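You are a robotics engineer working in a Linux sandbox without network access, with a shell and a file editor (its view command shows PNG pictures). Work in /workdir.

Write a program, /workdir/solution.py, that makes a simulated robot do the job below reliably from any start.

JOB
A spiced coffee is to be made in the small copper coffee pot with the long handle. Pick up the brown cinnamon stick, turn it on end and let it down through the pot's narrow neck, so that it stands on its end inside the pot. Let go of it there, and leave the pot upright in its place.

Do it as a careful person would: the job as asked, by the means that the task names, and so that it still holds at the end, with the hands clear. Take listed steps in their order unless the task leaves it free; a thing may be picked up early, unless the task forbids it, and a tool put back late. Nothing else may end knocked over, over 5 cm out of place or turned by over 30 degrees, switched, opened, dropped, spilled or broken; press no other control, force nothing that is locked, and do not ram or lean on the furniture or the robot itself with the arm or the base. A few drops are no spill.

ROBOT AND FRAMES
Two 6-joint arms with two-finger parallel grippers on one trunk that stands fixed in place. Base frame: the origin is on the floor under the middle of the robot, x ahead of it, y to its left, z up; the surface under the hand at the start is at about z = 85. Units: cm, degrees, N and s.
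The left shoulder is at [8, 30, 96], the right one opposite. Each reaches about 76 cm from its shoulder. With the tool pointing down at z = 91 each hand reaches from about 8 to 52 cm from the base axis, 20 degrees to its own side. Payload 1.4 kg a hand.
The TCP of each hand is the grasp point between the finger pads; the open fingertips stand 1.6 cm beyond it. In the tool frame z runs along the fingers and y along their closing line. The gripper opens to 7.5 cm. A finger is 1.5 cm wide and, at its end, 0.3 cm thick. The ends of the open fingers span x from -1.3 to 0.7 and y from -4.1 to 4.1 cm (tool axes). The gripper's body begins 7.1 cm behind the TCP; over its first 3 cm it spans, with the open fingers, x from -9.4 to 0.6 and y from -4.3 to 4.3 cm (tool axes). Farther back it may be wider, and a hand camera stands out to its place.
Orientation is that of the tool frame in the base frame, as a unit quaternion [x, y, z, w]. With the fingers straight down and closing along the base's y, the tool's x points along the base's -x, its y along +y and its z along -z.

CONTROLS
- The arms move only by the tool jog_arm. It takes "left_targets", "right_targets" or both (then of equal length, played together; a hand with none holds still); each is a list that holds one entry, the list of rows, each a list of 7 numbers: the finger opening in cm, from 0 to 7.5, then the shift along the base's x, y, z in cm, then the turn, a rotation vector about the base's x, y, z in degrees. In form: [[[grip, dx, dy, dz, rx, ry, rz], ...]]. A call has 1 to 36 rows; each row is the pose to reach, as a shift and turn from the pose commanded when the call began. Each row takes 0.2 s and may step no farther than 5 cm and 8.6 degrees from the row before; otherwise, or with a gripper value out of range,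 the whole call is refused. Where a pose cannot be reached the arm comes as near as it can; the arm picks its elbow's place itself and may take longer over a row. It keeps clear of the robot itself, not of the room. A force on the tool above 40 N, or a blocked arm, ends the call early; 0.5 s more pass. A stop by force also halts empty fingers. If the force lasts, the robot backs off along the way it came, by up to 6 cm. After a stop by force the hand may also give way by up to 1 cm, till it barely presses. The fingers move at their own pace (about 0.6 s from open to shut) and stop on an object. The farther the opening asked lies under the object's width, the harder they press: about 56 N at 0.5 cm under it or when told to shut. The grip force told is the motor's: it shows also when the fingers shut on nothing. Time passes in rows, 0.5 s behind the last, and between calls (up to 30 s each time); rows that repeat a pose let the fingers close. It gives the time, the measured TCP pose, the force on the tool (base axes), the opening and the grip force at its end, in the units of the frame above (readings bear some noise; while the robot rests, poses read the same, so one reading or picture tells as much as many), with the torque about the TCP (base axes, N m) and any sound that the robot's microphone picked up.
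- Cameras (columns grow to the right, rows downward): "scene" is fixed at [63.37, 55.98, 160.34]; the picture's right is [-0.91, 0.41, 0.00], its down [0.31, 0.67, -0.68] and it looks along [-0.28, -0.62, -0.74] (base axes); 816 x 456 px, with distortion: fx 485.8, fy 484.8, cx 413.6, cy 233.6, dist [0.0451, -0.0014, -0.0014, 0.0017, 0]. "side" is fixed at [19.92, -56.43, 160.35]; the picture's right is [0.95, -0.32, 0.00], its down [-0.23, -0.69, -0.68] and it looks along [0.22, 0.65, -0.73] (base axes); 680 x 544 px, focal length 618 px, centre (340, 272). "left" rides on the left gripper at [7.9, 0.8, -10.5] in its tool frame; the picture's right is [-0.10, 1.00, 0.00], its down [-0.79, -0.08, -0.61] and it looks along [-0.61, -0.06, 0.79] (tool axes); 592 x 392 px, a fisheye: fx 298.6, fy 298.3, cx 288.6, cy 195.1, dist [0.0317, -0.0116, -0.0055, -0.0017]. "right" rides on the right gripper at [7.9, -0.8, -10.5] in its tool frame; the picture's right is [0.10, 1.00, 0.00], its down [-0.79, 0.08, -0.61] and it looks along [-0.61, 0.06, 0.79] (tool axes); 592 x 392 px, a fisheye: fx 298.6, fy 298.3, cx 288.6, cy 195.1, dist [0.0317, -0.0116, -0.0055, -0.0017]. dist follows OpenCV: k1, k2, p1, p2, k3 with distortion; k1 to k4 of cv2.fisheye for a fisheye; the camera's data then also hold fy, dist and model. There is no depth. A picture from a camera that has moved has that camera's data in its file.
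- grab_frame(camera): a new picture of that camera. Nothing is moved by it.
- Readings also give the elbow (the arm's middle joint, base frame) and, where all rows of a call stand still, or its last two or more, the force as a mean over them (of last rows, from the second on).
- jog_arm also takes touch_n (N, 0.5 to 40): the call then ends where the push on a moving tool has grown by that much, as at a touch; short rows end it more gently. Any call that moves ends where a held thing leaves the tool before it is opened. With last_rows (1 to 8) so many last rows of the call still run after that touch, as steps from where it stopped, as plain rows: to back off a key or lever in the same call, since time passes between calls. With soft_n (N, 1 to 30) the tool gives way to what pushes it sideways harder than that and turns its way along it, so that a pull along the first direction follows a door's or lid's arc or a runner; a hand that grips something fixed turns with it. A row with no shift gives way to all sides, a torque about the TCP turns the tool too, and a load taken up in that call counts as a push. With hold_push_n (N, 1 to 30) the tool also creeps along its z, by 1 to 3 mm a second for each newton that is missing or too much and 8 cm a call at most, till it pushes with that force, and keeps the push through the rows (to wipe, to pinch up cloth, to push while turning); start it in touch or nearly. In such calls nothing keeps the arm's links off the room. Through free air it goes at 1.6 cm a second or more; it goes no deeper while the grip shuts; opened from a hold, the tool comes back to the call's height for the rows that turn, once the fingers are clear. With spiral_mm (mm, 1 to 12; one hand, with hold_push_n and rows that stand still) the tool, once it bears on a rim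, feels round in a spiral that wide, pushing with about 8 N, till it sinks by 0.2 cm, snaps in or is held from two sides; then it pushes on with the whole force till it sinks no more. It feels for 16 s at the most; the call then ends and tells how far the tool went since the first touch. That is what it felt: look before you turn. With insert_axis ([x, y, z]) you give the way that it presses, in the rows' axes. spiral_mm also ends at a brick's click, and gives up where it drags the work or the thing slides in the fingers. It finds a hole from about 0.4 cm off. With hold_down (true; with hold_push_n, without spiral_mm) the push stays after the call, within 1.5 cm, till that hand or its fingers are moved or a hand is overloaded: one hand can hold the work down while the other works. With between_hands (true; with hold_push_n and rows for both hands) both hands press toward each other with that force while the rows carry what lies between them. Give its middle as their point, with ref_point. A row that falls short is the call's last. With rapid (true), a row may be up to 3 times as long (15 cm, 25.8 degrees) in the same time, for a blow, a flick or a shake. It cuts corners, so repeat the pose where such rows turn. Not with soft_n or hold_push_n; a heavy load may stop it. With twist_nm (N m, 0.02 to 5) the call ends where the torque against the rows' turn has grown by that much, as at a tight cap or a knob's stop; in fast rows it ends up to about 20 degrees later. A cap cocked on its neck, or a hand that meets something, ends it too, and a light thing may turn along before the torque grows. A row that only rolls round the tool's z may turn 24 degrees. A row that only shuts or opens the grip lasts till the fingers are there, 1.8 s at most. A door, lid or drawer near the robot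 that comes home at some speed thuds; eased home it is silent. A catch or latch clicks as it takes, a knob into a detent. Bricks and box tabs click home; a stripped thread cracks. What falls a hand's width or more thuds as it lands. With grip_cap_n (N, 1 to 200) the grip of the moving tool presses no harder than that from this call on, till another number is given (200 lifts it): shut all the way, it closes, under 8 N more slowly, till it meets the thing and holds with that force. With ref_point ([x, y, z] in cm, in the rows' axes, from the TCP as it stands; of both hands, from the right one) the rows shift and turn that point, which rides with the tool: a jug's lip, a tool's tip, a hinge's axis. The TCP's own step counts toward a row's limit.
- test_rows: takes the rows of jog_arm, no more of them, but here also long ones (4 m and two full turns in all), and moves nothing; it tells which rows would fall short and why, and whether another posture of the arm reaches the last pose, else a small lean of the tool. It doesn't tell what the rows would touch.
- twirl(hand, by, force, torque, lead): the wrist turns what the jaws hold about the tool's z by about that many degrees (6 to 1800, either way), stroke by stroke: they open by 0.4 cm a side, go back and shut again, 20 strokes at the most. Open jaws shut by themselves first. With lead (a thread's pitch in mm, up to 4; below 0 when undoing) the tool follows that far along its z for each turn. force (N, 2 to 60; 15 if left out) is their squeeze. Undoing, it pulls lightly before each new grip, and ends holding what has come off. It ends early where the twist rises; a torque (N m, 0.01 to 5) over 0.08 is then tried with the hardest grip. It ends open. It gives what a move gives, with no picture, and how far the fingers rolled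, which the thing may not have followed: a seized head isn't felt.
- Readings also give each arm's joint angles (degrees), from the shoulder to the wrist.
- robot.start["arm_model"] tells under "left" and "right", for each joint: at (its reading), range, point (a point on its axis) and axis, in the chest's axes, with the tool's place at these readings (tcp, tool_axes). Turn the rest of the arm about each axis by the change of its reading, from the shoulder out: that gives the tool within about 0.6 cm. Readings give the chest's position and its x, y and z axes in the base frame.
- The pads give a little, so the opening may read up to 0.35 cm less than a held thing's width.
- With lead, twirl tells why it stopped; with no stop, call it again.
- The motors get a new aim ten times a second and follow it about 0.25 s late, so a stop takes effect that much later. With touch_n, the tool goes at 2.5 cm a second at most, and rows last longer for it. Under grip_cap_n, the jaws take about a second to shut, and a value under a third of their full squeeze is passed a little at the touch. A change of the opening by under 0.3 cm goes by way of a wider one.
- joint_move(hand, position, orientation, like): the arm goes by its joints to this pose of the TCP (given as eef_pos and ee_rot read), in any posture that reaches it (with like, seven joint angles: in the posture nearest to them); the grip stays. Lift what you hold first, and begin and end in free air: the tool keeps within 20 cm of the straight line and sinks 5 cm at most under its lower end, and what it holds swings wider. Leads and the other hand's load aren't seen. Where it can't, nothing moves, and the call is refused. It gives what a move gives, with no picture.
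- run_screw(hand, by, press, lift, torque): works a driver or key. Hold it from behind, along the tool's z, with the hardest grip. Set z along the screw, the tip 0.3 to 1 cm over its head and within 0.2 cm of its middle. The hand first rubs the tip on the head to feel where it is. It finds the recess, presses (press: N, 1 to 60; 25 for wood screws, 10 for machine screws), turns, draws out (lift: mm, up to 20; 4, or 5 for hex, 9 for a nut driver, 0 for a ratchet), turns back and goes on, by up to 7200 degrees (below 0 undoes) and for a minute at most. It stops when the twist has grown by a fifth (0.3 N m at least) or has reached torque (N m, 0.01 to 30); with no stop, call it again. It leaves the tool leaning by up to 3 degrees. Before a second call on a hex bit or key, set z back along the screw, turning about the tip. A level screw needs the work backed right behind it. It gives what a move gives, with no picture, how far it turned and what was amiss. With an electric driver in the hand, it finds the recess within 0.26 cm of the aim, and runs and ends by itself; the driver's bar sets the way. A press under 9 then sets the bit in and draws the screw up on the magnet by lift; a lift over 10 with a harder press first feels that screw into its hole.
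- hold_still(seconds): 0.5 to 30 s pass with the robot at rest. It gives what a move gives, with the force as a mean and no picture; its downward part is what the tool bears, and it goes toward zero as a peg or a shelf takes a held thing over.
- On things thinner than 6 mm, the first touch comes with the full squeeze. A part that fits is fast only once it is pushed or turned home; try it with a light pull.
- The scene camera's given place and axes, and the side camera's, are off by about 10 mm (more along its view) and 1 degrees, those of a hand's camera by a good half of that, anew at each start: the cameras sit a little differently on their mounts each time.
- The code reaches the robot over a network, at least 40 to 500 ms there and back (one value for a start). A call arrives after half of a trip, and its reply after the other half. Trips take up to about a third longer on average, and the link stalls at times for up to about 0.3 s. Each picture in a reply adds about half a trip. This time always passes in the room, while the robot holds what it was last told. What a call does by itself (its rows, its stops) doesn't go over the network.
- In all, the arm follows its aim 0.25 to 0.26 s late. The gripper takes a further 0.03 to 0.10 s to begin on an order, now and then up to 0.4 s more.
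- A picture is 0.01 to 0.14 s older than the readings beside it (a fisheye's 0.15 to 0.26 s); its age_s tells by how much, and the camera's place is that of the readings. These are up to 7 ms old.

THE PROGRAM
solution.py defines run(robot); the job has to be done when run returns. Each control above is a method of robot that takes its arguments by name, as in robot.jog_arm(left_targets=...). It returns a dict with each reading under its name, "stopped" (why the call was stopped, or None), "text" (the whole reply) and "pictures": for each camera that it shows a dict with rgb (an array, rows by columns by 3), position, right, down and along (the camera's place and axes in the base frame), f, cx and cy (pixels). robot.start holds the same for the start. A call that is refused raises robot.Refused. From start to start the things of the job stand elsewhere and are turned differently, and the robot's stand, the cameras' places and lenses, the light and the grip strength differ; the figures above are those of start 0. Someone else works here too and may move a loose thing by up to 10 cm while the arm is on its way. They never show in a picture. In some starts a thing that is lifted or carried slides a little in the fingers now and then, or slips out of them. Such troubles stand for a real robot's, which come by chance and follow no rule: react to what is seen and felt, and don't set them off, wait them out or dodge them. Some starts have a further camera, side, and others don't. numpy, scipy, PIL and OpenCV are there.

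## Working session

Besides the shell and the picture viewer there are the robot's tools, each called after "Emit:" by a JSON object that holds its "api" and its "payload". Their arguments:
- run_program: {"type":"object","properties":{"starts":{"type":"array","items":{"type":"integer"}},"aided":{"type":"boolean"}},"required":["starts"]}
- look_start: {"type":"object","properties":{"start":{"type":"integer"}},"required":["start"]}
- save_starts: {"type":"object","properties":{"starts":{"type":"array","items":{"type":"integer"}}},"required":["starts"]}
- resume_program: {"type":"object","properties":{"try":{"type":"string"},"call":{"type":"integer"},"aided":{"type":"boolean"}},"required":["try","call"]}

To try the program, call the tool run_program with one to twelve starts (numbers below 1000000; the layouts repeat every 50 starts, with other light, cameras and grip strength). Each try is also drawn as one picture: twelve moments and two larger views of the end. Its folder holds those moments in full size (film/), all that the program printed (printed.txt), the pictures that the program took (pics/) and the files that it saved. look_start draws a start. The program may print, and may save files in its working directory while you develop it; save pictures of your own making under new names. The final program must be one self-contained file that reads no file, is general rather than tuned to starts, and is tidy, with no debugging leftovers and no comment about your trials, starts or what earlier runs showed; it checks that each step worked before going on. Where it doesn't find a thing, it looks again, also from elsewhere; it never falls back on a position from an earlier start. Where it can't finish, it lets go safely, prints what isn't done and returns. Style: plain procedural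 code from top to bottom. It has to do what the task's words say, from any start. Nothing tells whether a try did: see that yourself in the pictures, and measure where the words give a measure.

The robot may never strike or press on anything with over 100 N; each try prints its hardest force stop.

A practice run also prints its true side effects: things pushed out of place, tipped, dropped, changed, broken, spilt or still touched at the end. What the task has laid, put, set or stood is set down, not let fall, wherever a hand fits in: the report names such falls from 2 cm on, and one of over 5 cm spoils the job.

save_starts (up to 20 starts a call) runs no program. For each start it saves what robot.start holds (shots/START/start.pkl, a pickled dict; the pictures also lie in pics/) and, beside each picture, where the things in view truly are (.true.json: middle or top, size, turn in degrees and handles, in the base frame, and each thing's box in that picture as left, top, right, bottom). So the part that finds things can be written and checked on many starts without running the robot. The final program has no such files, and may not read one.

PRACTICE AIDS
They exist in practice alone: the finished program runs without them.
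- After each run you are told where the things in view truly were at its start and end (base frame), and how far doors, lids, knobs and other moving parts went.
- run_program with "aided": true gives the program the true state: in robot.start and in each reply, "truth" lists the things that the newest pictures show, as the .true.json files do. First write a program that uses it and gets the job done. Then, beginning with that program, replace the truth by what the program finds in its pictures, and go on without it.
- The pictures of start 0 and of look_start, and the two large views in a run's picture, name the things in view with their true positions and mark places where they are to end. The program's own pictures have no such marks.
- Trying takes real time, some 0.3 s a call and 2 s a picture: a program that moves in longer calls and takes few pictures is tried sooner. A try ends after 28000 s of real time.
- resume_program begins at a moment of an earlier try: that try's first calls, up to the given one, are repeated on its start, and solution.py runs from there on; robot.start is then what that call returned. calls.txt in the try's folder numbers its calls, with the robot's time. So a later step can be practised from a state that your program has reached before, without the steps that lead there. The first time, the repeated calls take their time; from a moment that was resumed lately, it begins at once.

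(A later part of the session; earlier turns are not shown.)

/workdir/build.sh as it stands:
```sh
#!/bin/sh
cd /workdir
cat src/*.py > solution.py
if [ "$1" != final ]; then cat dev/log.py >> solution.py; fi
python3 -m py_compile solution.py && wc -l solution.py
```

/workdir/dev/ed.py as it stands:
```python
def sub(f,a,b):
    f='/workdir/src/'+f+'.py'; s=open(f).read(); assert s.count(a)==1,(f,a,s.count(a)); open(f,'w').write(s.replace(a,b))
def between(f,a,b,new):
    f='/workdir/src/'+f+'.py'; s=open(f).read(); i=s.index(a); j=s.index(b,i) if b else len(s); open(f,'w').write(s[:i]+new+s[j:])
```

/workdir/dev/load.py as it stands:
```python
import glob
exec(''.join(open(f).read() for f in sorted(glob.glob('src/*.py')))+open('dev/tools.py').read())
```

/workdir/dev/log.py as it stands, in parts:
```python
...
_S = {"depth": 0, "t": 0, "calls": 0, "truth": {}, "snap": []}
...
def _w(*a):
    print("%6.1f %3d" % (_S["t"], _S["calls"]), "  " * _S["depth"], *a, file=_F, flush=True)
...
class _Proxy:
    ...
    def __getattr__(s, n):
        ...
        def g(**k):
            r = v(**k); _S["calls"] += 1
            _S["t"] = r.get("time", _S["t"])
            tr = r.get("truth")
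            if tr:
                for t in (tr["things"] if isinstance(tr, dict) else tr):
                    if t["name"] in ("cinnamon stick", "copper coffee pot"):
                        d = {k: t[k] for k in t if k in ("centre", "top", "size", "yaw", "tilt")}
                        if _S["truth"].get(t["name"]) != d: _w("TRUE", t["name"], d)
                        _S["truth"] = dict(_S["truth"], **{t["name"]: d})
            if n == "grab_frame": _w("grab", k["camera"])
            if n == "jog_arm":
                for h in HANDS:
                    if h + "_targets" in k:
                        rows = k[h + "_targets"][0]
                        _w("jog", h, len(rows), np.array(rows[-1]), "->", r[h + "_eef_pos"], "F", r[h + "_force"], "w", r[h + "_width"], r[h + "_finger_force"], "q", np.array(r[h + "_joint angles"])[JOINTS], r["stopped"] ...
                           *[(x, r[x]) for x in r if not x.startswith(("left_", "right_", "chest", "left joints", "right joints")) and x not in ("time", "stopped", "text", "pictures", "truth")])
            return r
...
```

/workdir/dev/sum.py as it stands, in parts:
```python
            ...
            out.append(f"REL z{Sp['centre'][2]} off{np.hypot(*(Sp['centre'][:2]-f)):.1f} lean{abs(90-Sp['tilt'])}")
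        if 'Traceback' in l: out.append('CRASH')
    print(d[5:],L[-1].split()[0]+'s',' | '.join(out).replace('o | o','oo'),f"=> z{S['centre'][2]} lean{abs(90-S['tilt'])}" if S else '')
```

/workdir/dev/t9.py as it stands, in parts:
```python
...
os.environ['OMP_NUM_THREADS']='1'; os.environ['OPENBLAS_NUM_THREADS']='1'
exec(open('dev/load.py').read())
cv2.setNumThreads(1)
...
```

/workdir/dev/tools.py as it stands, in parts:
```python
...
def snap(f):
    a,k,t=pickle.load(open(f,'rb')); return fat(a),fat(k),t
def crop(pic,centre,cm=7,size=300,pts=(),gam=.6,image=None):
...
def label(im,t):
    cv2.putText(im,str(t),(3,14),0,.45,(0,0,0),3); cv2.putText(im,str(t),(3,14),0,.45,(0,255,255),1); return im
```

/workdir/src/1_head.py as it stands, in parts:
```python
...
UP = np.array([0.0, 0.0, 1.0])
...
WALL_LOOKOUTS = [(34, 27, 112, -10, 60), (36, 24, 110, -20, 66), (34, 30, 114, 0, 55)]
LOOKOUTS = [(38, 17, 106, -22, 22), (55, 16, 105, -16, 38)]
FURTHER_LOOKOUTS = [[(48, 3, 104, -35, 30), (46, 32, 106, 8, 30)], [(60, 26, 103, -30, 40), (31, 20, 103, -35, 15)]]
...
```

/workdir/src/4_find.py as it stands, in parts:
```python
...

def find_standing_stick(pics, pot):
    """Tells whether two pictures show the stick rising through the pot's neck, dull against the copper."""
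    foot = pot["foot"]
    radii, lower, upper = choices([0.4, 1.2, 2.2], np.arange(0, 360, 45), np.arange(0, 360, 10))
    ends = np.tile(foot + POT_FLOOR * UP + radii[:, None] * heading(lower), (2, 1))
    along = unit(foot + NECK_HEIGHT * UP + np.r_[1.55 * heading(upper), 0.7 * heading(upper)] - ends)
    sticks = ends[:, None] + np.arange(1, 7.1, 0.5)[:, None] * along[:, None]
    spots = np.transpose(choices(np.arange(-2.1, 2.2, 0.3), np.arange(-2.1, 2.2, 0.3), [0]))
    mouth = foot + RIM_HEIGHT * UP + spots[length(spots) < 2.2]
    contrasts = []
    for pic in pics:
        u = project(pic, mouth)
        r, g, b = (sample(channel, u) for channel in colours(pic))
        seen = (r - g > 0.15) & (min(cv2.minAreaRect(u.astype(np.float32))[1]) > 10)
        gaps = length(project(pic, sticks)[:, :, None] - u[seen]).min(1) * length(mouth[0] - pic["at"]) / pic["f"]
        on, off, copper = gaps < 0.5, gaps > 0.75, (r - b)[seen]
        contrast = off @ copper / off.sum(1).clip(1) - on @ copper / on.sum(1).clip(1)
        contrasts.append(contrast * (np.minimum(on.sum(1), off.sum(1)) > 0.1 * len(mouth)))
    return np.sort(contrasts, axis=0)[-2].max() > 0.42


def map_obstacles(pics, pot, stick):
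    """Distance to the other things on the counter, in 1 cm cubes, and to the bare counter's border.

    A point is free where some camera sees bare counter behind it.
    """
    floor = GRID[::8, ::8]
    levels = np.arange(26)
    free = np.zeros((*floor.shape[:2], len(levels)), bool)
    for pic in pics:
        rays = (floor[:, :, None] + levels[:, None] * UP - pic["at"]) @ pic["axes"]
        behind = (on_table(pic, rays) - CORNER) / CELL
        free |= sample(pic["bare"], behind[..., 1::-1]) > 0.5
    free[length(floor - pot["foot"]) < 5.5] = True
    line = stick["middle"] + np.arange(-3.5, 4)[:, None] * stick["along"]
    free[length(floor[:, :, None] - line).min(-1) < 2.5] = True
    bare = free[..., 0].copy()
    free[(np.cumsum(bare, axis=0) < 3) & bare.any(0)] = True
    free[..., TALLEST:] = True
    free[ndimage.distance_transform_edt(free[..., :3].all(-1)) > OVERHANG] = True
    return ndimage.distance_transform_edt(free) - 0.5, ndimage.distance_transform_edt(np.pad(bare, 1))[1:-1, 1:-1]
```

View /workdir/pics/a.png

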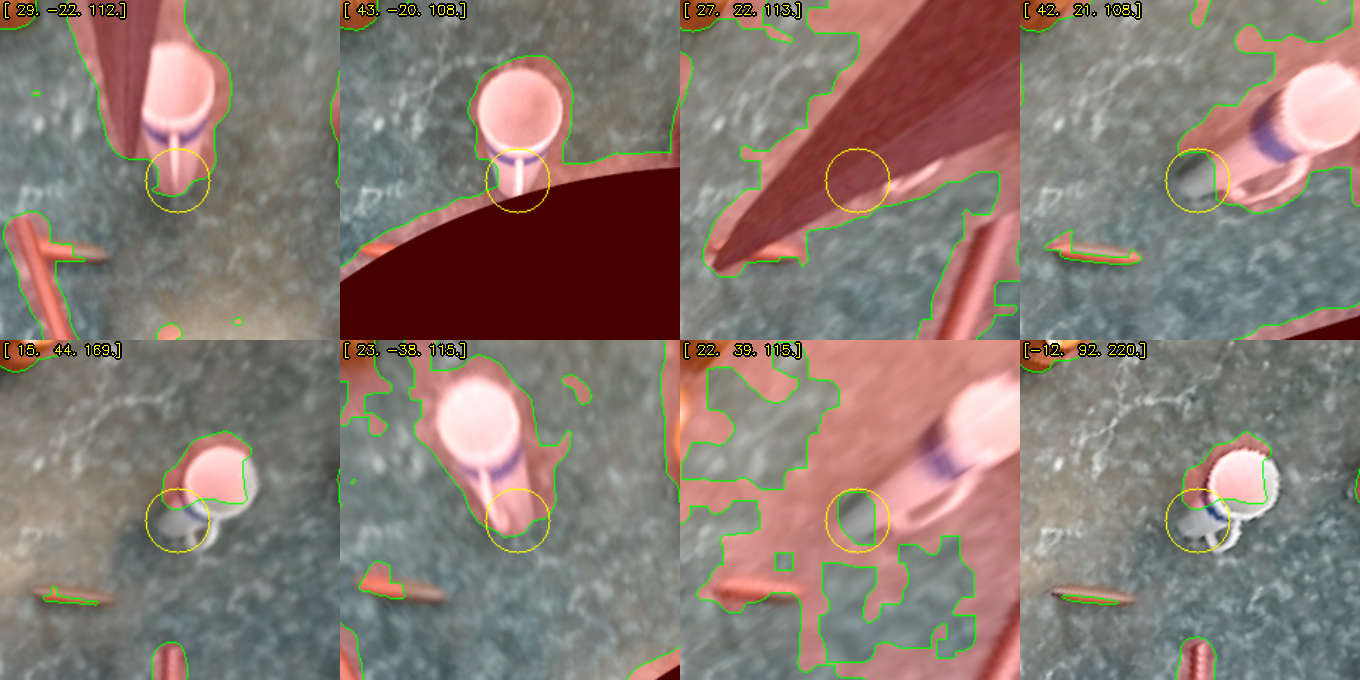

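```bash
cd /workdir && sed -i "s/p=np.array(T\['brass pestle'\]\['centre'\])/p=c+[4.7,28,1.7]/; s/m=np.array(T\['brass mortar'\]\['centre'\])\*\[1,1,0\]+\[0,0,85\]/m=c+[2,47,0]/" dev/t10.py && time python3 dev/t10.py
```

```text
multiprocessing.pool.RemoteTraceback: 
"""
Traceback (most recent call last):
  File "/workdir/dev/t10.py", line 10, in one
    c=np.array(T['coffee cup']['centre'])*[1,1,0]+[.8,0,85]; m=c+[2,47,0]; p=c+[4.7,28,1.7]
               ~^^^^^^^^^^^^^^
KeyError: 'coffee cup'
"""

The above exception was the direct cause of the following exception:

Traceback (most recent call last):
  File "/workdir/dev/t10.py", line 22, in <module>
    with Pool(2) as p: R=p.map(one,sorted(glob.glob('/tmp/surv/*.pkl')))
                         ~~~~~^^^^^^^^^^^^^^^^^^^^^^^^^^^^^^^^^^^^^^^^^^
KeyError: 'coffee cup'

real	0m33.560s
user	0m57.030s
sys	0m1.492s
```

View /workdir/pics/a.png

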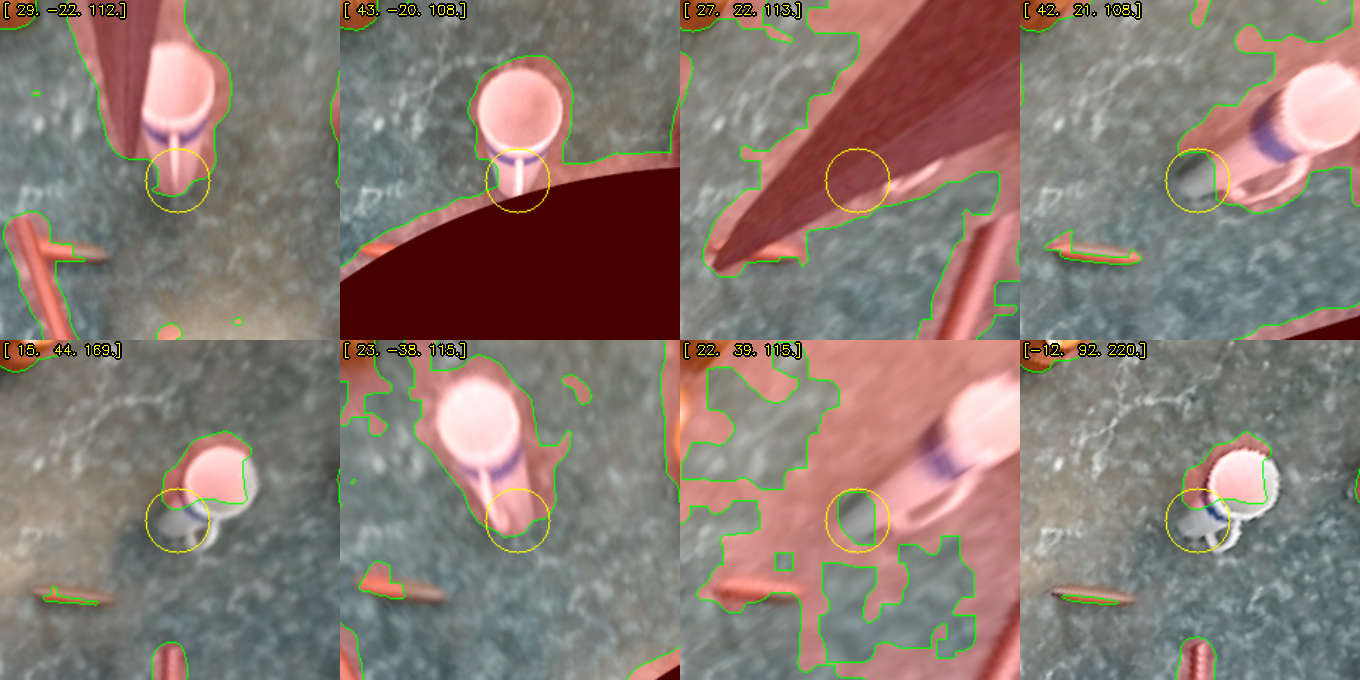

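```bash
cd /workdir && sed -i "s/    ring=heading/    T.setdefault('coffee cup',{'centre':[0,0,0]}); ring=heading/" dev/t10.py && time python3 dev/t10.py
```

```text
10_0 [ 0.01 -0.2  -0.12  0.7 ] left 12.4 0.0 4.9 [44.  10.  85.6]
10_1 [ 0.01 -0.29 -0.12  0.66] left 13.3 0.0 4.9 [44.  10.  85.6]
11_0 [ 0.01  0.69 -0.12  0.63] right 9.1 30.0 
11_1 [ 0.01  0.62 -0.12  0.81] right 8.8 30.0 
12_0 [-0.27  0.38 -0.5   0.63] left 3.4 -45.0 4.3 [56.  -6.  85.6]
12_1 [-0.27  0.2  -0.5   0.56] left 3.7 -45.0 4.3 [56.  -6.  85.6]
13_0 [-0.05 -0.2  -0.12  0.66] left 0.0 -7.5 3.8 [48.  20.  85.6]
13_1 [-0.05 -0.5  -0.5   0.73] left 0.0 -7.5 3.8 [48.  20.  85.6]
14_0 [-0.27 -0.41 -0.12  1.84] left 0.7 -30.0 5.3 [48.   6.  85.6]
14_1 [-0.27 -0.5  -0.2   1.11] left 0.8 -22.5 5.3 [48.   6.  85.6]
15_0 [ 0.4  -0.2  -0.12  0.46] left 5.8 30.0 
15_1 [0.33 0.38 0.09 0.36] left 6.0 30.0 
16_0 [-0.5  -0.5  -0.2   0.93] left 0.2 -15.0 3.5 [48.   6.  85.6]
16_1 [-0.5  -0.29 -0.2   0.92] left 0.2 -15.0 3.5 [48.   6.  85.6]
17_0 [ 0.4  -0.2  -0.12  0.7 ] left 0.2 -15.0 3.5 [48.   6.  85.6]
17_1 [-0.27 -0.2  -0.12  0.7 ] left 0.2 -15.0 3.5 [48.   6.  85.6]
18_0 [-0.27 -0.29 -0.12  1.72] right 0.4 15.0 3.6 [50.  -6.  85.6]
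18_1 [-0.27 -0.5  -0.12  1.59] right 0.4 15.0 3.6 [50.  -6.  85.6]
19_0 [-0.27 -0.2  -0.2   0.68] left 0.2 -15.0 3.4 [50.   6.  85.6]
19_1 [-0.27 -0.5  -0.2   0.68] left 0.2 -15.0 3.4 [50.   6.  85.6]
20_0 [-0.27 -0.2  -0.12  0.62] right 4.7 -45.0 3.7 [46.  -8.  85.6]
20_1 [-0.5  -0.2  -0.12  0.52] right 4.8 -45.0 3.7 [46.  -8.  85.6]
21_0 [43.15 42.71 41.66 50.19] left 1.7 -45.0 15.3 [62.  30.  85.6]
21_1 [40.97 40.61 35.33 46.52] left 1.7 -45.0 15.5 [62.  32.  85.6]
22_0 [-0.27 -0.2  -0.12  0.93] left 0.2 -15.0 4.0 [54.  24.  85.6]
22_1 [-0.5  -0.5  -0.5   0.93] left 0.2 -15.0 4.0 [54.  24.  85.6]
23_0 [ 0.4  -0.2  -0.5   0.58] left 7.0 30.0 
23_1 [ 0.4  -0.2  -0.5   0.58] left 7.0 30.0 
24_0 [-0.27 -0.2   0.09  1.24] left 3.4 30.0 
24_1 [-0.27 -0.41 -0.12  1.24] left 4.0 30.0 
25_0 [54.43 53.06 31.39 41.37] left 1.7 -45.0 6.8 [58.   0.  85.6]
25_1 [51.58 49.15 31.28 41.37] left 1.7 -45.0 6.8 [58.   0.  85.6]
26_0 [ 0.33  0.78 -0.5   2.41] right 3.6 30.0 
26_1 [ 0.33  0.8  -0.5   2.46] right 5.3 30.0 
27_0 [ 0.87 -0.2  -0.12  0.81] left 5.8 30.0 
27_1 [ 0.4  -0.2   0.09  0.81] left 5.8 30.0 
28_0 [-0.27 -0.2  -0.2   0.56] right 5.4 -45.0 4.9 [52.   0.  85.6]
28_1 [-0.27 -0.2  -0.5   0.67] right 5.5 -45.0 4.9 [52.   0.  85.6]
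29_0 [-0.27 -0.2  -0.12  0.7 ] left 5.3 -45.0 5.3 [44.  10.  85.6]
29_1 [-0.27 -0.2  -0.12  0.93] left 5.2 -45.0 5.2 [44.  10.  85.6]
5_0 [ 0.33 -0.2  -0.2   1.26] left 3.1 -45.0 4.2 [48.   4.  85.6]
5_1 [ 0.33 -0.2  -0.5   0.93] left 2.9 -37.5 4.2 [48.   4.  85.6]
7_0 [-0.27 -0.2  -0.12  0.8 ] left 0.4 -22.5 5.8 [50.   2.  85.6]
7_1 [-0.27  0.2  -0.2   0.7 ] left 0.4 -22.5 6.0 [50.   2.  85.6]
8_0 [-0.5  -0.5  -0.5   0.97] left 0.0 0.0 3.3 [48.  22.  85.6]
8_1 [-0.5  -0.5  -0.5   1.11] left 0.0 0.0 3.3 [48.  22.  85.6]
9_0 [ 0.33 -0.2  -0.12  0.66] left 1.4 -37.5 4.0 [48.   6.  85.6]
9_1 [ 0.33 -0.41 -0.12  0.65] left 1.4 -37.5 4.0 [48.   6.  85.6]
real	0m35.725s
user	1m2.313s
sys	0m1.219s
```

View /workdir/pics/a.png

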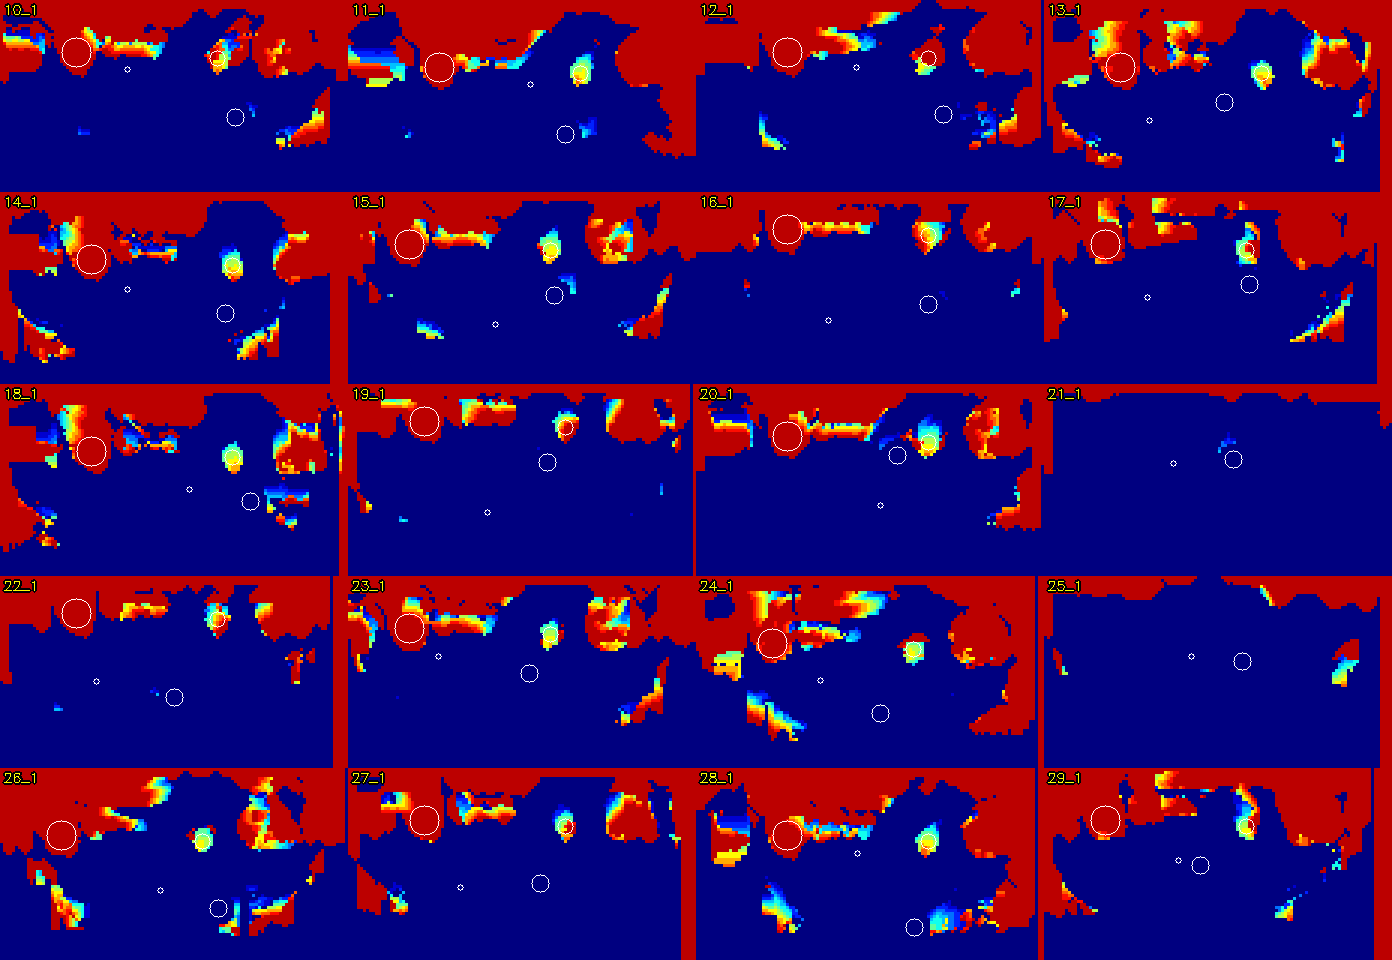

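```bash
cd /workdir && python3 - <<'E'
exec(open('dev/ed.py').read())
sub('1_head','LOOKOUTS = [(38, 17, 106, -22, 22), (55, 16, 105, -16, 38)]','LOOKOUTS = [(55, 16, 105, -16, 38), (38, 17, 106, -22, 22), (36, 30, 103, 0, 12)]')
s=open('dev/log.py').read()
s=s.replace('''if t["name"] in ("cinnamon stick", "copper coffee pot"):''','''if t["name"] in ("cinnamon stick", "copper coffee pot", "coffee cup", "brass mortar", "brass pestle", "spirit burner", "wick snuffer"):''').replace('''_w("TRUE", t["name"], d)''','''_w("TRUE" if t["name"] in ("cinnamon stick", "copper coffee pot") else "OTHERMOVED" if t["name"] in _S["truth"] else "other", t["name"], d)''')
open('dev/log.py','w').write(s)
s=open('dev/sum.py').read()
s=s.replace("        if 'Traceback'","        if 'OTHERMOVED' in l: out.append(l[7:90])\n        if 'Traceback'")
open('dev/sum.py','w').write(s)
E
./build.sh; df -h /workdir | tail -1; du -sh runs
```

```text
1232 solution.py
/dev/vda        252G  8.2G   73G  11% /
5.9G	runs
```

Emit:
{"api": "run_program", "payload": {"starts": [50,51,52,53,54,56,60,61,62,71,73,78], "aided": true}}

```text
start 50: the program ran to its end; ended at 157 s after 69 calls; force stops 0; side effects: none; picture: runs/014_start50/film.png
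truly, at the start (base frame, cm): cinnamon stick middle [55.9, 21.4, 85.6], turned -71.0 degrees; copper coffee pot middle [48.0, -6.4, 90.4], turned -116.0 degrees; brass mortar middle [72.0, 30.0, 89.6], turned -180.0 degrees; coffee cup middle [69.2, -17.0, 87.5], turned -180.0 degrees; wick snuffer middle [71.5, -45.1, 86.2], turned 10.0 degrees; spirit burner middle [73.2, -37.0, 89.7], turned -90.0 degrees; brass pestle middle [74.7, 11.0, 86.7], turned -90.0 degrees; nut cracker middle [73.0, 55.0, 88.4], turned -90.0 degrees; cutlery chest second drawer middle [62.4, 13.3, 56.2], slid to 0.0 (shut 0.0, open 35.9)
truly, at the end (base frame, cm): cinnamon stick middle [50.3, -1.8, 89.4], turned 18.0 degrees; copper coffee pot middle [48.0, -6.3, 90.4], turned -116.0 degrees
truly, parts that move: cutlery chest second drawer slides from 0 (shut) to 359 (open) mm: 0 at the start, 0 to 0 on the way, 0 at the end; cutlery chest top drawer slides from 0 (shut) to 359 (open) mm: 0 at the start, 0 to 0 on the way, 0 at the end; crockery cupboard left drawer slides from 0 (shut) to 359 (open) mm: 0 at the start, 0 to 0 on the way, 0 at the end; cracker lever turns from -80 (shut) to 0 (open) degrees: -80 at the start, -80 to -80 on the way, -80 at the end; left balance pan turns from -9 (shut) to 9 (open) degrees: 0 at the start, 0 to 0 on the way, 0 at the end
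The cinnamon stick stands in the pot.

start 51: the program ran to its end; ended at 232 s after 117 calls; force stops 0; side effects: none; picture: runs/014_start51/film.png
truly, at the start (base frame, cm): cinnamon stick middle [69.2, 3.7, 85.6], turned -171.0 degrees; copper coffee pot middle [59.6, -23.8, 90.4], turned 161.0 degrees; crockery cupboard left drawer middle [68.1, -34.7, 72.1], slid to 0.0 (shut 0.0, open 35.9); cutlery chest top drawer middle [67.5, 13.3, 72.0], slid to 0.0 (shut 0.0, open 35.9); brass mortar middle [77.0, 30.0, 89.6], turned -180.0 degrees; coffee cup middle [74.2, -17.0, 87.5], turned -180.0 degrees; wick snuffer middle [76.5, -45.1, 86.2], turned 10.0 degrees; spirit burner middle [78.2, -37.0, 89.7], turned -90.0 degrees; brass pestle middle [79.7, 11.0, 86.7], turned -90.0 degrees
truly, at the end (base frame, cm): cinnamon stick middle [65.4, -25.6, 89.2], turned -16.0 degrees; copper coffee pot middle [59.6, -23.8, 90.4], turned 161.0 degrees
truly, parts that move: crockery cupboard left drawer slides from 0 (shut) to 359 (open) mm: 0 at the start, 0 to 0 on the way, 0 at the end; cutlery chest top drawer slides from 0 (shut) to 359 (open) mm: 0 at the start, 0 to 0 on the way, 0 at the end; balance beam turns from -7 (shut) to 7 (open) degrees: 0 at the start, 0 to 0 on the way, 0 at the end; right balance pan turns from -9 (shut) to 9 (open) degrees: 0 at the start, 0 to 0 on the way, 0 at the end; left balance pan turns from -9 (shut) to 9 (open) degrees: 0 at the start, 0 to 0 on the way, 0 at the end; cutlery chest second drawer slides from 0 (shut) to 359 (open) mm: 0 at the start, 0 to 0 on the way, 0 at the end; press ram slides from 0 (shut) to 93 (open) mm: 0 at the start, 0 to 0 on the way, 0 at the end
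The cinnamon stick stands in the pot.

start 52: the program ran to its end; ended at 232 s after 113 calls; force stops 0; side effects: none; picture: runs/014_start52/film.png
truly, at the start (base frame, cm): cinnamon stick middle [44.1, 16.7, 85.6], turned -24.0 degrees; copper coffee pot middle [50.4, -18.7, 90.4], turned -39.0 degrees; wick snuffer middle [71.5, -40.1, 86.2], turned 10.0 degrees; brass mortar middle [72.0, 35.0, 89.6], turned -180.0 degrees; spirit burner middle [73.2, -32.0, 89.7], turned -90.0 degrees; coffee cup middle [69.2, -12.0, 87.5], turned -180.0 degrees; brass pestle middle [74.7, 16.0, 86.7], turned -90.0 degrees; cutlery chest second drawer middle [62.4, 18.3, 56.2], slid to 0.0 (shut 0.0, open 35.9)
truly, at the end (base frame, cm): cinnamon stick middle [47.2, -16.3, 89.2], turned 140.0 degrees; copper coffee pot middle [50.3, -18.7, 90.4], turned -40.0 degrees
truly, parts that move: cutlery chest second drawer slides from 0 (shut) to 359 (open) mm: 0 at the start, 0 to 0 on the way, 0 at the end; cutlery chest top drawer slides from 0 (shut) to 359 (open) mm: 0 at the start, 0 to 0 on the way, 0 at the end; crockery cupboard left drawer slides from 0 (shut) to 359 (open) mm: 0 at the start, 0 to 0 on the way, 0 at the end
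The cinnamon stick stands in the pot.

start 53: the program ran to its end; ended at 335 s after 133 calls; force stops 0; side effects: none; picture: runs/014_start53/film.png
truly, at the start (base frame, cm): cinnamon stick middle [53.7, 12.9, 85.6], turned -10.0 degrees; copper coffee pot middle [52.6, -11.0, 90.4], turned 23.0 degrees; wick snuffer middle [71.5, -40.1, 86.2], turned 10.0 degrees; brass mortar middle [72.0, 35.0, 89.6], turned -180.0 degrees; spirit burner middle [73.2, -32.0, 89.7], turned -90.0 degrees; coffee cup middle [69.2, -12.0, 87.5], turned -180.0 degrees; brass pestle middle [74.7, 16.0, 86.7], turned -90.0 degrees; cutlery chest second drawer middle [62.4, 18.3, 56.2], slid to 0.0 (shut 0.0, open 35.9)
truly, at the end (base frame, cm): cinnamon stick middle [46.9, -13.4, 89.2], turned 29.0 degrees; copper coffee pot middle [52.5, -11.0, 90.4], turned 24.0 degrees
truly, parts that move: cutlery chest second drawer slides from 0 (shut) to 359 (open) mm: 0 at the start, 0 to 0 on the way, 0 at the end; cutlery chest top drawer slides from 0 (shut) to 359 (open) mm: 0 at the start, 0 to 0 on the way, 0 at the end; crockery cupboard left drawer slides from 0 (shut) to 359 (open) mm: 0 at the start, 0 to 0 on the way, 0 at the end
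The cinnamon stick stands in the pot.

start 54: the program ran to its end; ended at 238 s after 112 calls; force stops 0; side effects: none; picture: runs/014_start54/film.png
truly, at the start (base frame, cm): cinnamon stick middle [66.5, 4.6, 85.6], turned -140.0 degrees; copper coffee pot middle [60.2, -24.0, 90.4], turned -72.0 degrees; crockery cupboard left drawer middle [68.1, -34.7, 72.1], slid to 0.0 (shut 0.0, open 35.9); cutlery chest top drawer middle [67.5, 13.3, 72.0], slid to 0.0 (shut 0.0, open 35.9); coffee cup middle [74.2, -17.0, 87.5], turned -180.0 degrees; brass mortar middle [77.0, 30.0, 89.6], turned -180.0 degrees; wick snuffer middle [76.5, -45.1, 86.2], turned 10.0 degrees; spirit burner middle [78.2, -37.0, 89.7], turned -90.0 degrees; brass pestle middle [79.7, 11.0, 86.7], turned -90.0 degrees
truly, at the end (base frame, cm): cinnamon stick middle [59.4, -19.4, 89.2], turned -16.0 degrees; copper coffee pot middle [60.2, -24.0, 90.4], turned -71.0 degrees
truly, parts that move: crockery cupboard left drawer slides from 0 (shut) to 359 (open) mm: 0 at the start, 0 to 0 on the way, 0 at the end; cutlery chest top drawer slides from 0 (shut) to 359 (open) mm: 0 at the start, 0 to 0 on the way, 0 at the end; balance beam turns from -7 (shut) to 7 (open) degrees: 0 at the start, 0 to 0 on the way, 0 at the end; right balance pan turns from -9 (shut) to 9 (open) degrees: 0 at the start, 0 to 0 on the way, 0 at the end; left balance pan turns from -9 (shut) to 9 (open) degrees: 0 at the start, 0 to 0 on the way, 0 at the end; cutlery chest second drawer slides from 0 (shut) to 359 (open) mm: 0 at the start, 0 to 0 on the way, 0 at the end
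The cinnamon stick stands in the pot.

start 56: the program ran to its end; ended at 246 s after 117 calls; force stops 0; side effects: none; picture: runs/014_start56/film.png
truly, at the start (base frame, cm): cinnamon stick middle [58.9, 24.8, 85.6], turned -55.0 degrees; copper coffee pot middle [58.6, -19.8, 90.4], turned 116.0 degrees; crockery cupboard left drawer middle [68.1, -34.7, 72.1], slid to 0.0 (shut 0.0, open 35.9); cutlery chest top drawer middle [67.5, 13.3, 72.0], slid to 0.0 (shut 0.0, open 35.9); brass mortar middle [77.0, 30.0, 89.6], turned -180.0 degrees; coffee cup middle [74.2, -17.0, 87.5], turned -180.0 degrees; wick snuffer middle [76.5, -45.1, 86.2], turned 10.0 degrees; spirit burner middle [78.2, -37.0, 89.7], turned -90.0 degrees; brass pestle middle [79.7, 11.0, 86.7], turned -90.0 degrees
truly, at the end (base frame, cm): cinnamon stick middle [61.9, -24.9, 89.2], turned 161.0 degrees; copper coffee pot middle [58.6, -19.8, 90.4], turned 117.0 degrees
truly, parts that move: crockery cupboard left drawer slides from 0 (shut) to 359 (open) mm: 0 at the start, 0 to 0 on the way, 0 at the end; cutlery chest top drawer slides from 0 (shut) to 359 (open) mm: 0 at the start, 0 to 0 on the way, 0 at the end; cracker lever turns from -80 (shut) to 0 (open) degrees: -80 at the start, -80 to -80 on the way, -80 at the end; cutlery chest second drawer slides from 0 (shut) to 359 (open) mm: 0 at the start, 0 to 0 on the way, 0 at the end
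The cinnamon stick stands in the pot.

start 60: the program ran to its end; ended at 274 s after 118 calls; force stops 0; side effects: none; picture: runs/014_start60/film.png
truly, at the start (base frame, cm): cinnamon stick middle [66.1, 13.4, 85.6], turned -88.0 degrees; copper coffee pot middle [55.4, -23.1, 90.4], turned -3.0 degrees; brass mortar middle [72.0, 30.0, 89.6], turned -180.0 degrees; coffee cup middle [69.2, -17.0, 87.5], turned -180.0 degrees; wick snuffer middle [71.5, -45.1, 86.2], turned 10.0 degrees; spirit burner middle [73.2, -37.0, 89.7], turned -90.0 degrees; brass pestle middle [74.7, 11.0, 86.7], turned -90.0 degrees; nut cracker middle [73.0, 55.0, 88.4], turned -90.0 degrees; cutlery chest second drawer middle [62.4, 13.3, 56.2], slid to 0.0 (shut 0.0, open 35.9)
truly, at the end (base frame, cm): cinnamon stick middle [49.2, -23.2, 89.2], turned -154.0 degrees; copper coffee pot middle [55.1, -23.1, 90.4], turned -3.0 degrees
truly, parts that move: cutlery chest second drawer slides from 0 (shut) to 359 (open) mm: 0 at the start, 0 to 0 on the way, 0 at the end; cutlery chest top drawer slides from 0 (shut) to 359 (open) mm: 0 at the start, 0 to 0 on the way, 0 at the end; crockery cupboard left drawer slides from 0 (shut) to 359 (open) mm: 0 at the start, 0 to 0 on the way, 0 at the end; left balance pan turns from -9 (shut) to 9 (open) degrees: 0 at the start, 0 to 0 on the way, 0 at the end; balance beam turns from -7 (shut) to 7 (open) degrees: 0 at the start, 0 to 0 on the way, 0 at the end
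The cinnamon stick stands in the pot.

start 61: the program ran to its end; ended at 255 s after 113 calls; force stops 0; side effects: none; picture: runs/014_start61/film.png
truly, at the start (base frame, cm): cinnamon stick middle [60.7, -5.4, 85.6], turned 132.0 degrees; copper coffee pot middle [49.1, -16.7, 90.4], turned 0.0 degrees; coffee cup middle [64.2, -22.0, 87.5], turned -180.0 degrees; brass mortar middle [67.0, 25.0, 89.6], turned -180.0 degrees; spirit burner middle [68.2, -42.0, 89.7], turned -90.0 degrees; wick snuffer middle [66.5, -50.1, 86.2], turned 10.0 degrees; nut cracker middle [68.0, 50.0, 88.4], turned -90.0 degrees; brass pestle middle [69.7, 6.0, 86.7], turned -90.0 degrees; cutlery chest second drawer middle [57.4, 8.3, 56.2], slid to 0.0 (shut 0.0, open 35.9); cracker lever middle [68.0, 59.1, 101.8], turned to -80.0 degrees (shut -80.0, open 0.0); brass weight middle [80.0, 14.0, 86.3], turned -90.0 degrees; saucer middle [83.0, 30.0, 85.8], turned -180.0 degrees; garlic clove middle [83.0, 29.9, 86.1], turned 180.0 degrees; garlic clove middle [83.0, 28.1, 86.1], turned 180.0 degrees; garlic clove middle [83.0, 31.7, 86.1], turned 180.0 degrees
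truly, at the end (base frame, cm): cinnamon stick middle [44.3, -16.7, 89.4], turned -129.0 degrees; copper coffee pot middle [49.0, -16.7, 90.4], turned 1.0 degrees; brass mortar middle [67.0, 25.0, 89.6], turned -180.0 degrees; coffee cup middle [64.2, -22.0, 87.5], turned -180.0 degrees
truly, parts that move: cutlery chest second drawer slides from 0 (shut) to 359 (open) mm: 0 at the start, 0 to 0 on the way, 0 at the end; cracker lever turns from -80 (shut) to 0 (open) degrees: -80 at the start, -80 to -80 on the way, -80 at the end; left balance pan turns from -9 (shut) to 9 (open) degrees: 0 at the start, 0 to 0 on the way, 0 at the end; right balance pan turns from -9 (shut) to 9 (open) degrees: 0 at the start, 0 to 0 on the way, 0 at the end; balance beam turns from -7 (shut) to 7 (open) degrees: 0 at the start, 0 to 0 on the way, 0 at the end
The cinnamon stick stands in the pot.

start 62: the program ran to its end; ended at 248 s after 114 calls; force stops 0; side effects: none; picture: runs/014_start62/film.png
truly, at the start (base frame, cm): cinnamon stick middle [66.7, 2.1, 85.6], turned -41.0 degrees; copper coffee pot middle [55.3, -23.9, 90.4], turned 38.0 degrees; coffee cup middle [69.2, -22.0, 87.5], turned -180.0 degrees; brass mortar middle [72.0, 25.0, 89.6], turned -180.0 degrees; spirit burner middle [73.2, -42.0, 89.7], turned -90.0 degrees; wick snuffer middle [71.5, -50.1, 86.2], turned 10.0 degrees; nut cracker middle [73.0, 50.0, 88.4], turned -90.0 degrees; brass pestle middle [74.7, 6.0, 86.7], turned -90.0 degrees; vegetable cupboard right drawer middle [63.1, 56.3, 61.6], slid to 0.0 (shut 0.0, open 35.9); cutlery chest second drawer middle [62.4, 8.3, 56.2], slid to 0.0 (shut 0.0, open 35.9)
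truly, at the end (base frame, cm): cinnamon stick middle [52.4, -26.5, 89.3], turned -147.0 degrees; copper coffee pot middle [55.3, -23.9, 90.4], turned 38.0 degrees
truly, parts that move: vegetable cupboard right drawer slides from 0 (shut) to 359 (open) mm: 0 at the start, 0 to 0 on the way, 0 at the end; cutlery chest second drawer slides from 0 (shut) to 359 (open) mm: 0 at the start, 0 to 0 on the way, 0 at the end; cracker lever turns from -80 (shut) to 0 (open) degrees: -80 at the start, -80 to -80 on the way, -80 at the end; cutlery chest top drawer slides from 0 (shut) to 359 (open) mm: 0 at the start, 0 to 0 on the way, 0 at the end; crockery cupboard left drawer slides from 0 (shut) to 359 (open) mm: 0 at the start, 0 to 0 on the way, 0 at the end; balance beam turns from -7 (shut) to 7 (open) degrees: 0 at the start, 0 to 0 on the way, 0 at the end; left balance pan turns from -9 (shut) to 9 (open) degrees: 0 at the start, 0 to 0 on the way, 0 at the end
The cinnamon stick stands in the pot.

start 71: the program ran to its end; ended at 240 s after 112 calls; force stops 0; side effects: none; picture: runs/014_start71/film.png
truly, at the start (base frame, cm): cinnamon stick middle [62.8, 12.2, 85.6], turned 162.0 degrees; copper coffee pot middle [62.1, -2.9, 90.4], turned 110.0 degrees
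truly, at the end (base frame, cm): cinnamon stick middle [63.0, -7.1, 89.2], turned 132.0 degrees; copper coffee pot middle [62.0, -3.0, 90.4], turned 111.0 degrees
truly, parts that move: cutlery chest top drawer slides from 0 (shut) to 359 (open) mm: 0 at the start, 0 to 0 on the way, 0 at the end; cutlery chest second drawer slides from 0 (shut) to 359 (open) mm: 0 at the start, 0 to 0 on the way, 0 at the end; crockery cupboard left drawer slides from 0 (shut) to 359 (open) mm: 0 at the start, 0 to 0 on the way, 0 at the end
The cinnamon stick stands in the pot.

start 73: the program ran to its end; ended at 146 s after 70 calls; force stops 0; side effects: none; picture: runs/014_start73/film.png
truly, at the start (base frame, cm): cinnamon stick middle [63.1, 25.4, 85.6], turned 74.0 degrees; copper coffee pot middle [52.3, -3.6, 90.4], turned 162.0 degrees; wick snuffer middle [71.5, -40.1, 86.2], turned 10.0 degrees; brass mortar middle [72.0, 35.0, 89.6], turned -180.0 degrees; spirit burner middle [73.2, -32.0, 89.7], turned -90.0 degrees; coffee cup middle [69.2, -12.0, 87.5], turned -180.0 degrees; brass pestle middle [74.7, 16.0, 86.7], turned -90.0 degrees; cutlery chest second drawer middle [62.4, 18.3, 56.2], slid to 0.0 (shut 0.0, open 35.9)
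truly, at the end (base frame, cm): cinnamon stick middle [57.9, -6.0, 89.3], turned 145.0 degrees; copper coffee pot middle [52.3, -3.6, 90.4], turned 162.0 degrees
truly, parts that move: cutlery chest second drawer slides from 0 (shut) to 359 (open) mm: 0 at the start, 0 to 0 on the way, 0 at the end; cutlery chest top drawer slides from 0 (shut) to 359 (open) mm: 0 at the start, 0 to 0 on the way, 0 at the end; crockery cupboard left drawer slides from 0 (shut) to 359 (open) mm: 0 at the start, 0 to 0 on the way, 0 at the end; left balance pan turns from -9 (shut) to 9 (open) degrees: 0 at the start, 0 to 0 on the way, 0 at the end; balance beam turns from -7 (shut) to 7 (open) degrees: 0 at the start, 0 to 0 on the way, 0 at the end; right balance pan turns from -9 (shut) to 9 (open) degrees: 0 at the start, 0 to 0 on the way, 0 at the end
The cinnamon stick stands in the pot.

start 78: the program ran to its end; ended at 267 s after 119 calls; force stops 0; side effects: none; picture: runs/014_start78/film.png
truly, at the start (base frame, cm): cinnamon stick middle [60.9, 1.4, 85.6], turned 52.0 degrees; copper coffee pot middle [41.1, -15.9, 90.4], turned 17.0 degrees; coffee cup middle [64.2, -22.0, 87.5], turned -180.0 degrees; brass mortar middle [67.0, 25.0, 89.6], turned -180.0 degrees; spirit burner middle [68.2, -42.0, 89.7], turned -90.0 degrees; wick snuffer middle [66.5, -50.1, 86.2], turned 10.0 degrees; nut cracker middle [68.0, 50.0, 88.4], turned -90.0 degrees; brass pestle middle [69.7, 6.0, 86.7], turned -90.0 degrees; cracker lever middle [68.0, 59.1, 101.8], turned to -80.0 degrees (shut -80.0, open 0.0); brass weight middle [80.0, 14.0, 86.3], turned -90.0 degrees; saucer middle [83.0, 30.0, 85.8], turned -180.0 degrees; garlic clove middle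 [83.0, 29.9, 86.1], turned 180.0 degrees; garlic clove middle [83.0, 28.1, 86.1], turned 180.0 degrees; garlic clove middle [83.0, 31.7, 86.1], turned 180.0 degrees
truly, at the end (base frame, cm): cinnamon stick middle [37.4, -17.0, 89.3], turned -166.0 degrees; copper coffee pot middle [41.1, -15.9, 90.4], turned 17.0 degrees; coffee cup middle [64.2, -22.0, 87.5], turned -180.0 degrees; brass mortar middle [67.0, 25.0, 89.6], turned -180.0 degrees
truly, parts that move: cracker lever turns from -80 (shut) to 0 (open) degrees: -80 at the start, -80 to -80 on the way, -80 at the end; right balance pan turns from -9 (shut) to 9 (open) degrees: 0 at the start, 0 to 0 on the way, 0 at the end; left balance pan turns from -9 (shut) to 9 (open) degrees: 0 at the start, 0 to 0 on the way, 0 at the end; balance beam turns from -7 (shut) to 7 (open) degrees: 0 at the start, 0 to 0 on the way, 0 at the end; cutlery chest second drawer slides from 0 (shut) to 359 (open) mm: 0 at the start, 0 to 0 on the way, 0 at the end; cutlery chest top drawer slides from 0 (shut) to 359 (open) mm: 0 at the start, 0 to 0 on the way, 0 at the end; crockery cupboard left drawer slides from 0 (shut) to 359 (open) mm: 0 at the start, 0 to 0 on the way, 0 at the end
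The cinnamon stick stands in the pot.
```

```bash
cd /workdir; python3 dev/sum.py 014; for d in runs/014*; do ls $d/pics | grep -c "000_side"; done | tr '\n' ' '; grep -h "Trouble" runs/0*/printed.txt | sort | uniq -c; grep -l "POT" /dev/null; for n in 008 009 010 011 012; do python3 dev/sum.py $n 2>/dev/null | grep "POT" | cut -c1-200; done
```

```text
014_start50 157.0s LEND r[0] s30 c[6] | o | REL z89.6 off0.1 lean0 | o => z89.4 lean0
014_start51 232.0s Lrelay r[18, 0] s-45 c[9, 3] | REND r[0] s30 c[3] | o | REL z89.4 off0.3 lean9 | o => z89.2 lean20
014_start52 231.5s Lrelay r[0, 0] s0 c[0, 4] | LEND r[0] s30 c[3] | o | REL z89.4 off0.2 lean1 | o => z89.2 lean17
014_start53 334.9s Lrelay r[0, 0] s-22 c[0, 4] | REND r[0] s30 c[3] | o | REL z89.4 off0.2 lean2 | o => z89.2 lean20
014_start54 238.4s Rrelay r[14, 0] s-45 c[10, 6] | REND r[0] s30 c[5] | o | REL z89.4 off0.3 lean1 | o => z89.2 lean17
014_start56 245.5s Lrelay r[-2, 0] s-22 c[1, 5] | REND r[0] s30 c[4] | o | REL z89.4 off0.7 lean9 | o => z89.2 lean16
014_start60 273.9s Lrelay r[26, 0] s0 c[12, 5] | REND r[0] s30 c[3] | o | REL z89.5 off0.4 lean1 | o => z89.2 lean20
014_start61 254.9s Lrelay r[-2, 0] s-45 c[2, 4] | REND r[0] s30 c[3] | o | REL z89.5 off0.4 lean0 | o => z89.4 lean0
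014_start62 247.8s Lrelay r[-6, 0] s-45 c[4, 4] | REND r[0] s30 c[4] | o | REL z89.4 off0.4 lean2 | o => z89.3 lean13
014_start71 240.2s Lrelay r[2, 0] s-45 c[2, 14] | LEND r[0] s30 c[12] | o | REL z89.4 off0.2 lean0 | o => z89.2 lean17
014_start73 146.3s LEND r[-20] s30 c[10] | o | REL z89.5 off0.5 lean7 | o => z89.3 lean14
014_start78 266.4s Rrelay r[2, 0] s-45 c[4, 4] | REND r[0] s30 c[3] | oo | REL z89.4 off0.7 lean3 | o => z89.3 lean11
2 2 2 2 2 2 2 2 2 2 2 2       1 Trouble: a move was cut short: stopped in row 3 (right hand): the force on the tool passed its limit at 40 N (the readings are from after the stop); the commanded pose is now the measured one
     11 Trouble: things are no longer where they were
012_start20 807.5s Rrelay r[12, 0] s-45 c[6, 3] | [28] POT [-7.4  5.2  0. ] tilt 0 | [32]  pick_up ('things are no longer where they were') | Rrelay r[4, 0] s-45 c[3, 4] | [65]  pick_up ('things are n
```

```bash
cd /workdir && grep -n "find_standing\|find_pot\|find_lying" runs/014_start53/dbg.txt | tail -8 | cut -c1-200; cat > dev/t7.py <<'E'
exec(open('dev/load.py').read())
import inspect
src=open('src/4_find.py').read(); src=src[src.index('def find_standing_stick'):src.index('def map_obst')].replace('return np.sort(contrasts, axis=0)[-2].max() > 0.42','return np.array(contrasts)'); exec(src)
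rows=[]
for f in sorted(glob.glob('runs/01[34]*/snap_*_find_standing_stick.pkl')):
    (pics,pot),k,t=snap(f); C=find_standing_stick(pics,pot); s=np.sort(C,0)[-2]; b=s.argmax()
    i=[i for i,p in enumerate(pics) if p.get('model')!='fisheye'][-1]
    print(f[5:25],round(s.max(),2),'noside',round(np.sort(np.delete(C,i,0),0)[-2].max(),2),C[:,b],C.max(1))
    if len(pics)==4 and (s.max()<.6): rows.append(np.hstack([label(crop(p,pot['foot']+6*UP,5,170),f[9:17]) for p in pics]))
rows=rows[:8]; rows+=[0*rows[0]]*(len(rows)%2)
cv2.imwrite('pics/a.png',np.vstack([np.hstack(rows[i:i+2]) for i in range(0,len(rows),2)]))
E
python3 dev/t7.py
```

```text
272: 240.5  98    < find_pot {foot=[ 48.22 -13.01  85.  ] handle=22.00}
335: 273.6 112    < find_pot {foot=[ 48.16 -13.03  85.  ] handle=24.00}
336: 273.6 112    > find_standing_stick (pic,pic,pic,pic) {foot=[ 48.16 -13.03  85.  ] handle=24.00} 
337: 273.6 112    < find_standing_stick False
379: 315.6 131    < find_pot {foot=[ 48.12 -13.08  85.  ] handle=24.00}
381: 315.6 131  < find_lying_stick None
382: 315.6 131  > find_standing_stick (pic,pic,pic,pic,pic,pic,pic,pic) {foot=[ 48.12 -13.08  85.  ] handle=24.00} 
383: 315.6 131  < find_standing_stick True
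013_start20/snap_137 0.78 noside 0.74 [0.73 0.79 0.   0.78] [0.74 0.82 0.   0.81]
013_start24/snap_059 0.55 noside 0.55 [ 0.64  0.55  0.42 -0.  ] [0.73 0.61 0.53 0.  ]
013_start26/snap_067 0.7 noside 0.7 [0.79 0.7  0.   0.  ] [1.01 0.72 0.   0.5 ]
013_start27/snap_065 0.45 noside 0.45 [0.82 0.   0.45 0.  ] [0.86 0.45 0.47 0.78]
013_start28/snap_101 0.66 noside 0.44 [0.77 0.33 0.   0.66] [0.92 0.44 0.   0.68]
013_start29/snap_105 0.58 noside 0.52 [0.58 0.33 0.   0.61] [0.58 0.53 0.   0.63]
013_start5/snap_118_ 0.72 noside 0.66 [0.72 0.   0.   0.74] [0.73 0.68 0.   0.79]
014_start50/snap_066 0.82 noside 0.72 [0.47 0.99 0.62 0.82] [0.79 1.31 0.67 0.84]
014_start51/snap_114 0.52 noside 0.52 [ 0.57  0.52  0.   -0.  ] [ 0.78  0.52  0.   -0.  ]
014_start52/snap_110 0.66 noside 0.66 [0.64 0.68 0.66 0.  ] [0.67 0.72 0.66 0.34]
014_start53/snap_112 0.36 noside 0.34 [0.   0.41 0.   0.36] [0.56 0.62 0.   0.37]
014_start53/snap_131 0.49 noside 0.49 [0.   0.49 0.3  0.   0.28 0.29 0.52 0.25 0.   0.34] [0.   0.49 0.43 0.09 0.37 0.37 0.64 0.39 0.   0.38]
014_start54/snap_109 0.77 noside 0.46 [0.77 0.   0.   0.77] [0.78 0.46 0.   0.85]
014_start56/snap_114 0.58 noside 0.34 [0.58 0.33 0.   0.74] [0.59 0.34 0.   0.77]
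014_start60/snap_115 0.58 noside 0.56 [0.   0.73 0.   0.58] [0.56 0.76 0.   0.58]
014_start61/snap_110 0.58 noside 0.58 [0.64 0.58 0.   0.29] [0.93 0.6  0.   0.36]
014_start62/snap_111 0.63 noside 0.57 [0.71 0.53 0.   0.63] [0.76 0.58 0.   0.65]
014_start71/snap_109 0.52 noside 0.0 [0.68 0.   0.   0.52] [0.88 0.   0.   0.52]
014_start73/snap_067 0.64 noside 0.34 [0.67 0.1  0.04 0.64] [0.68 0.34 0.27 0.64]
014_start78/snap_116 0.62 noside 0.62 [ 0.71  0.62  0.   -0.3 ] [0.85 0.67 0.   0.84]
```

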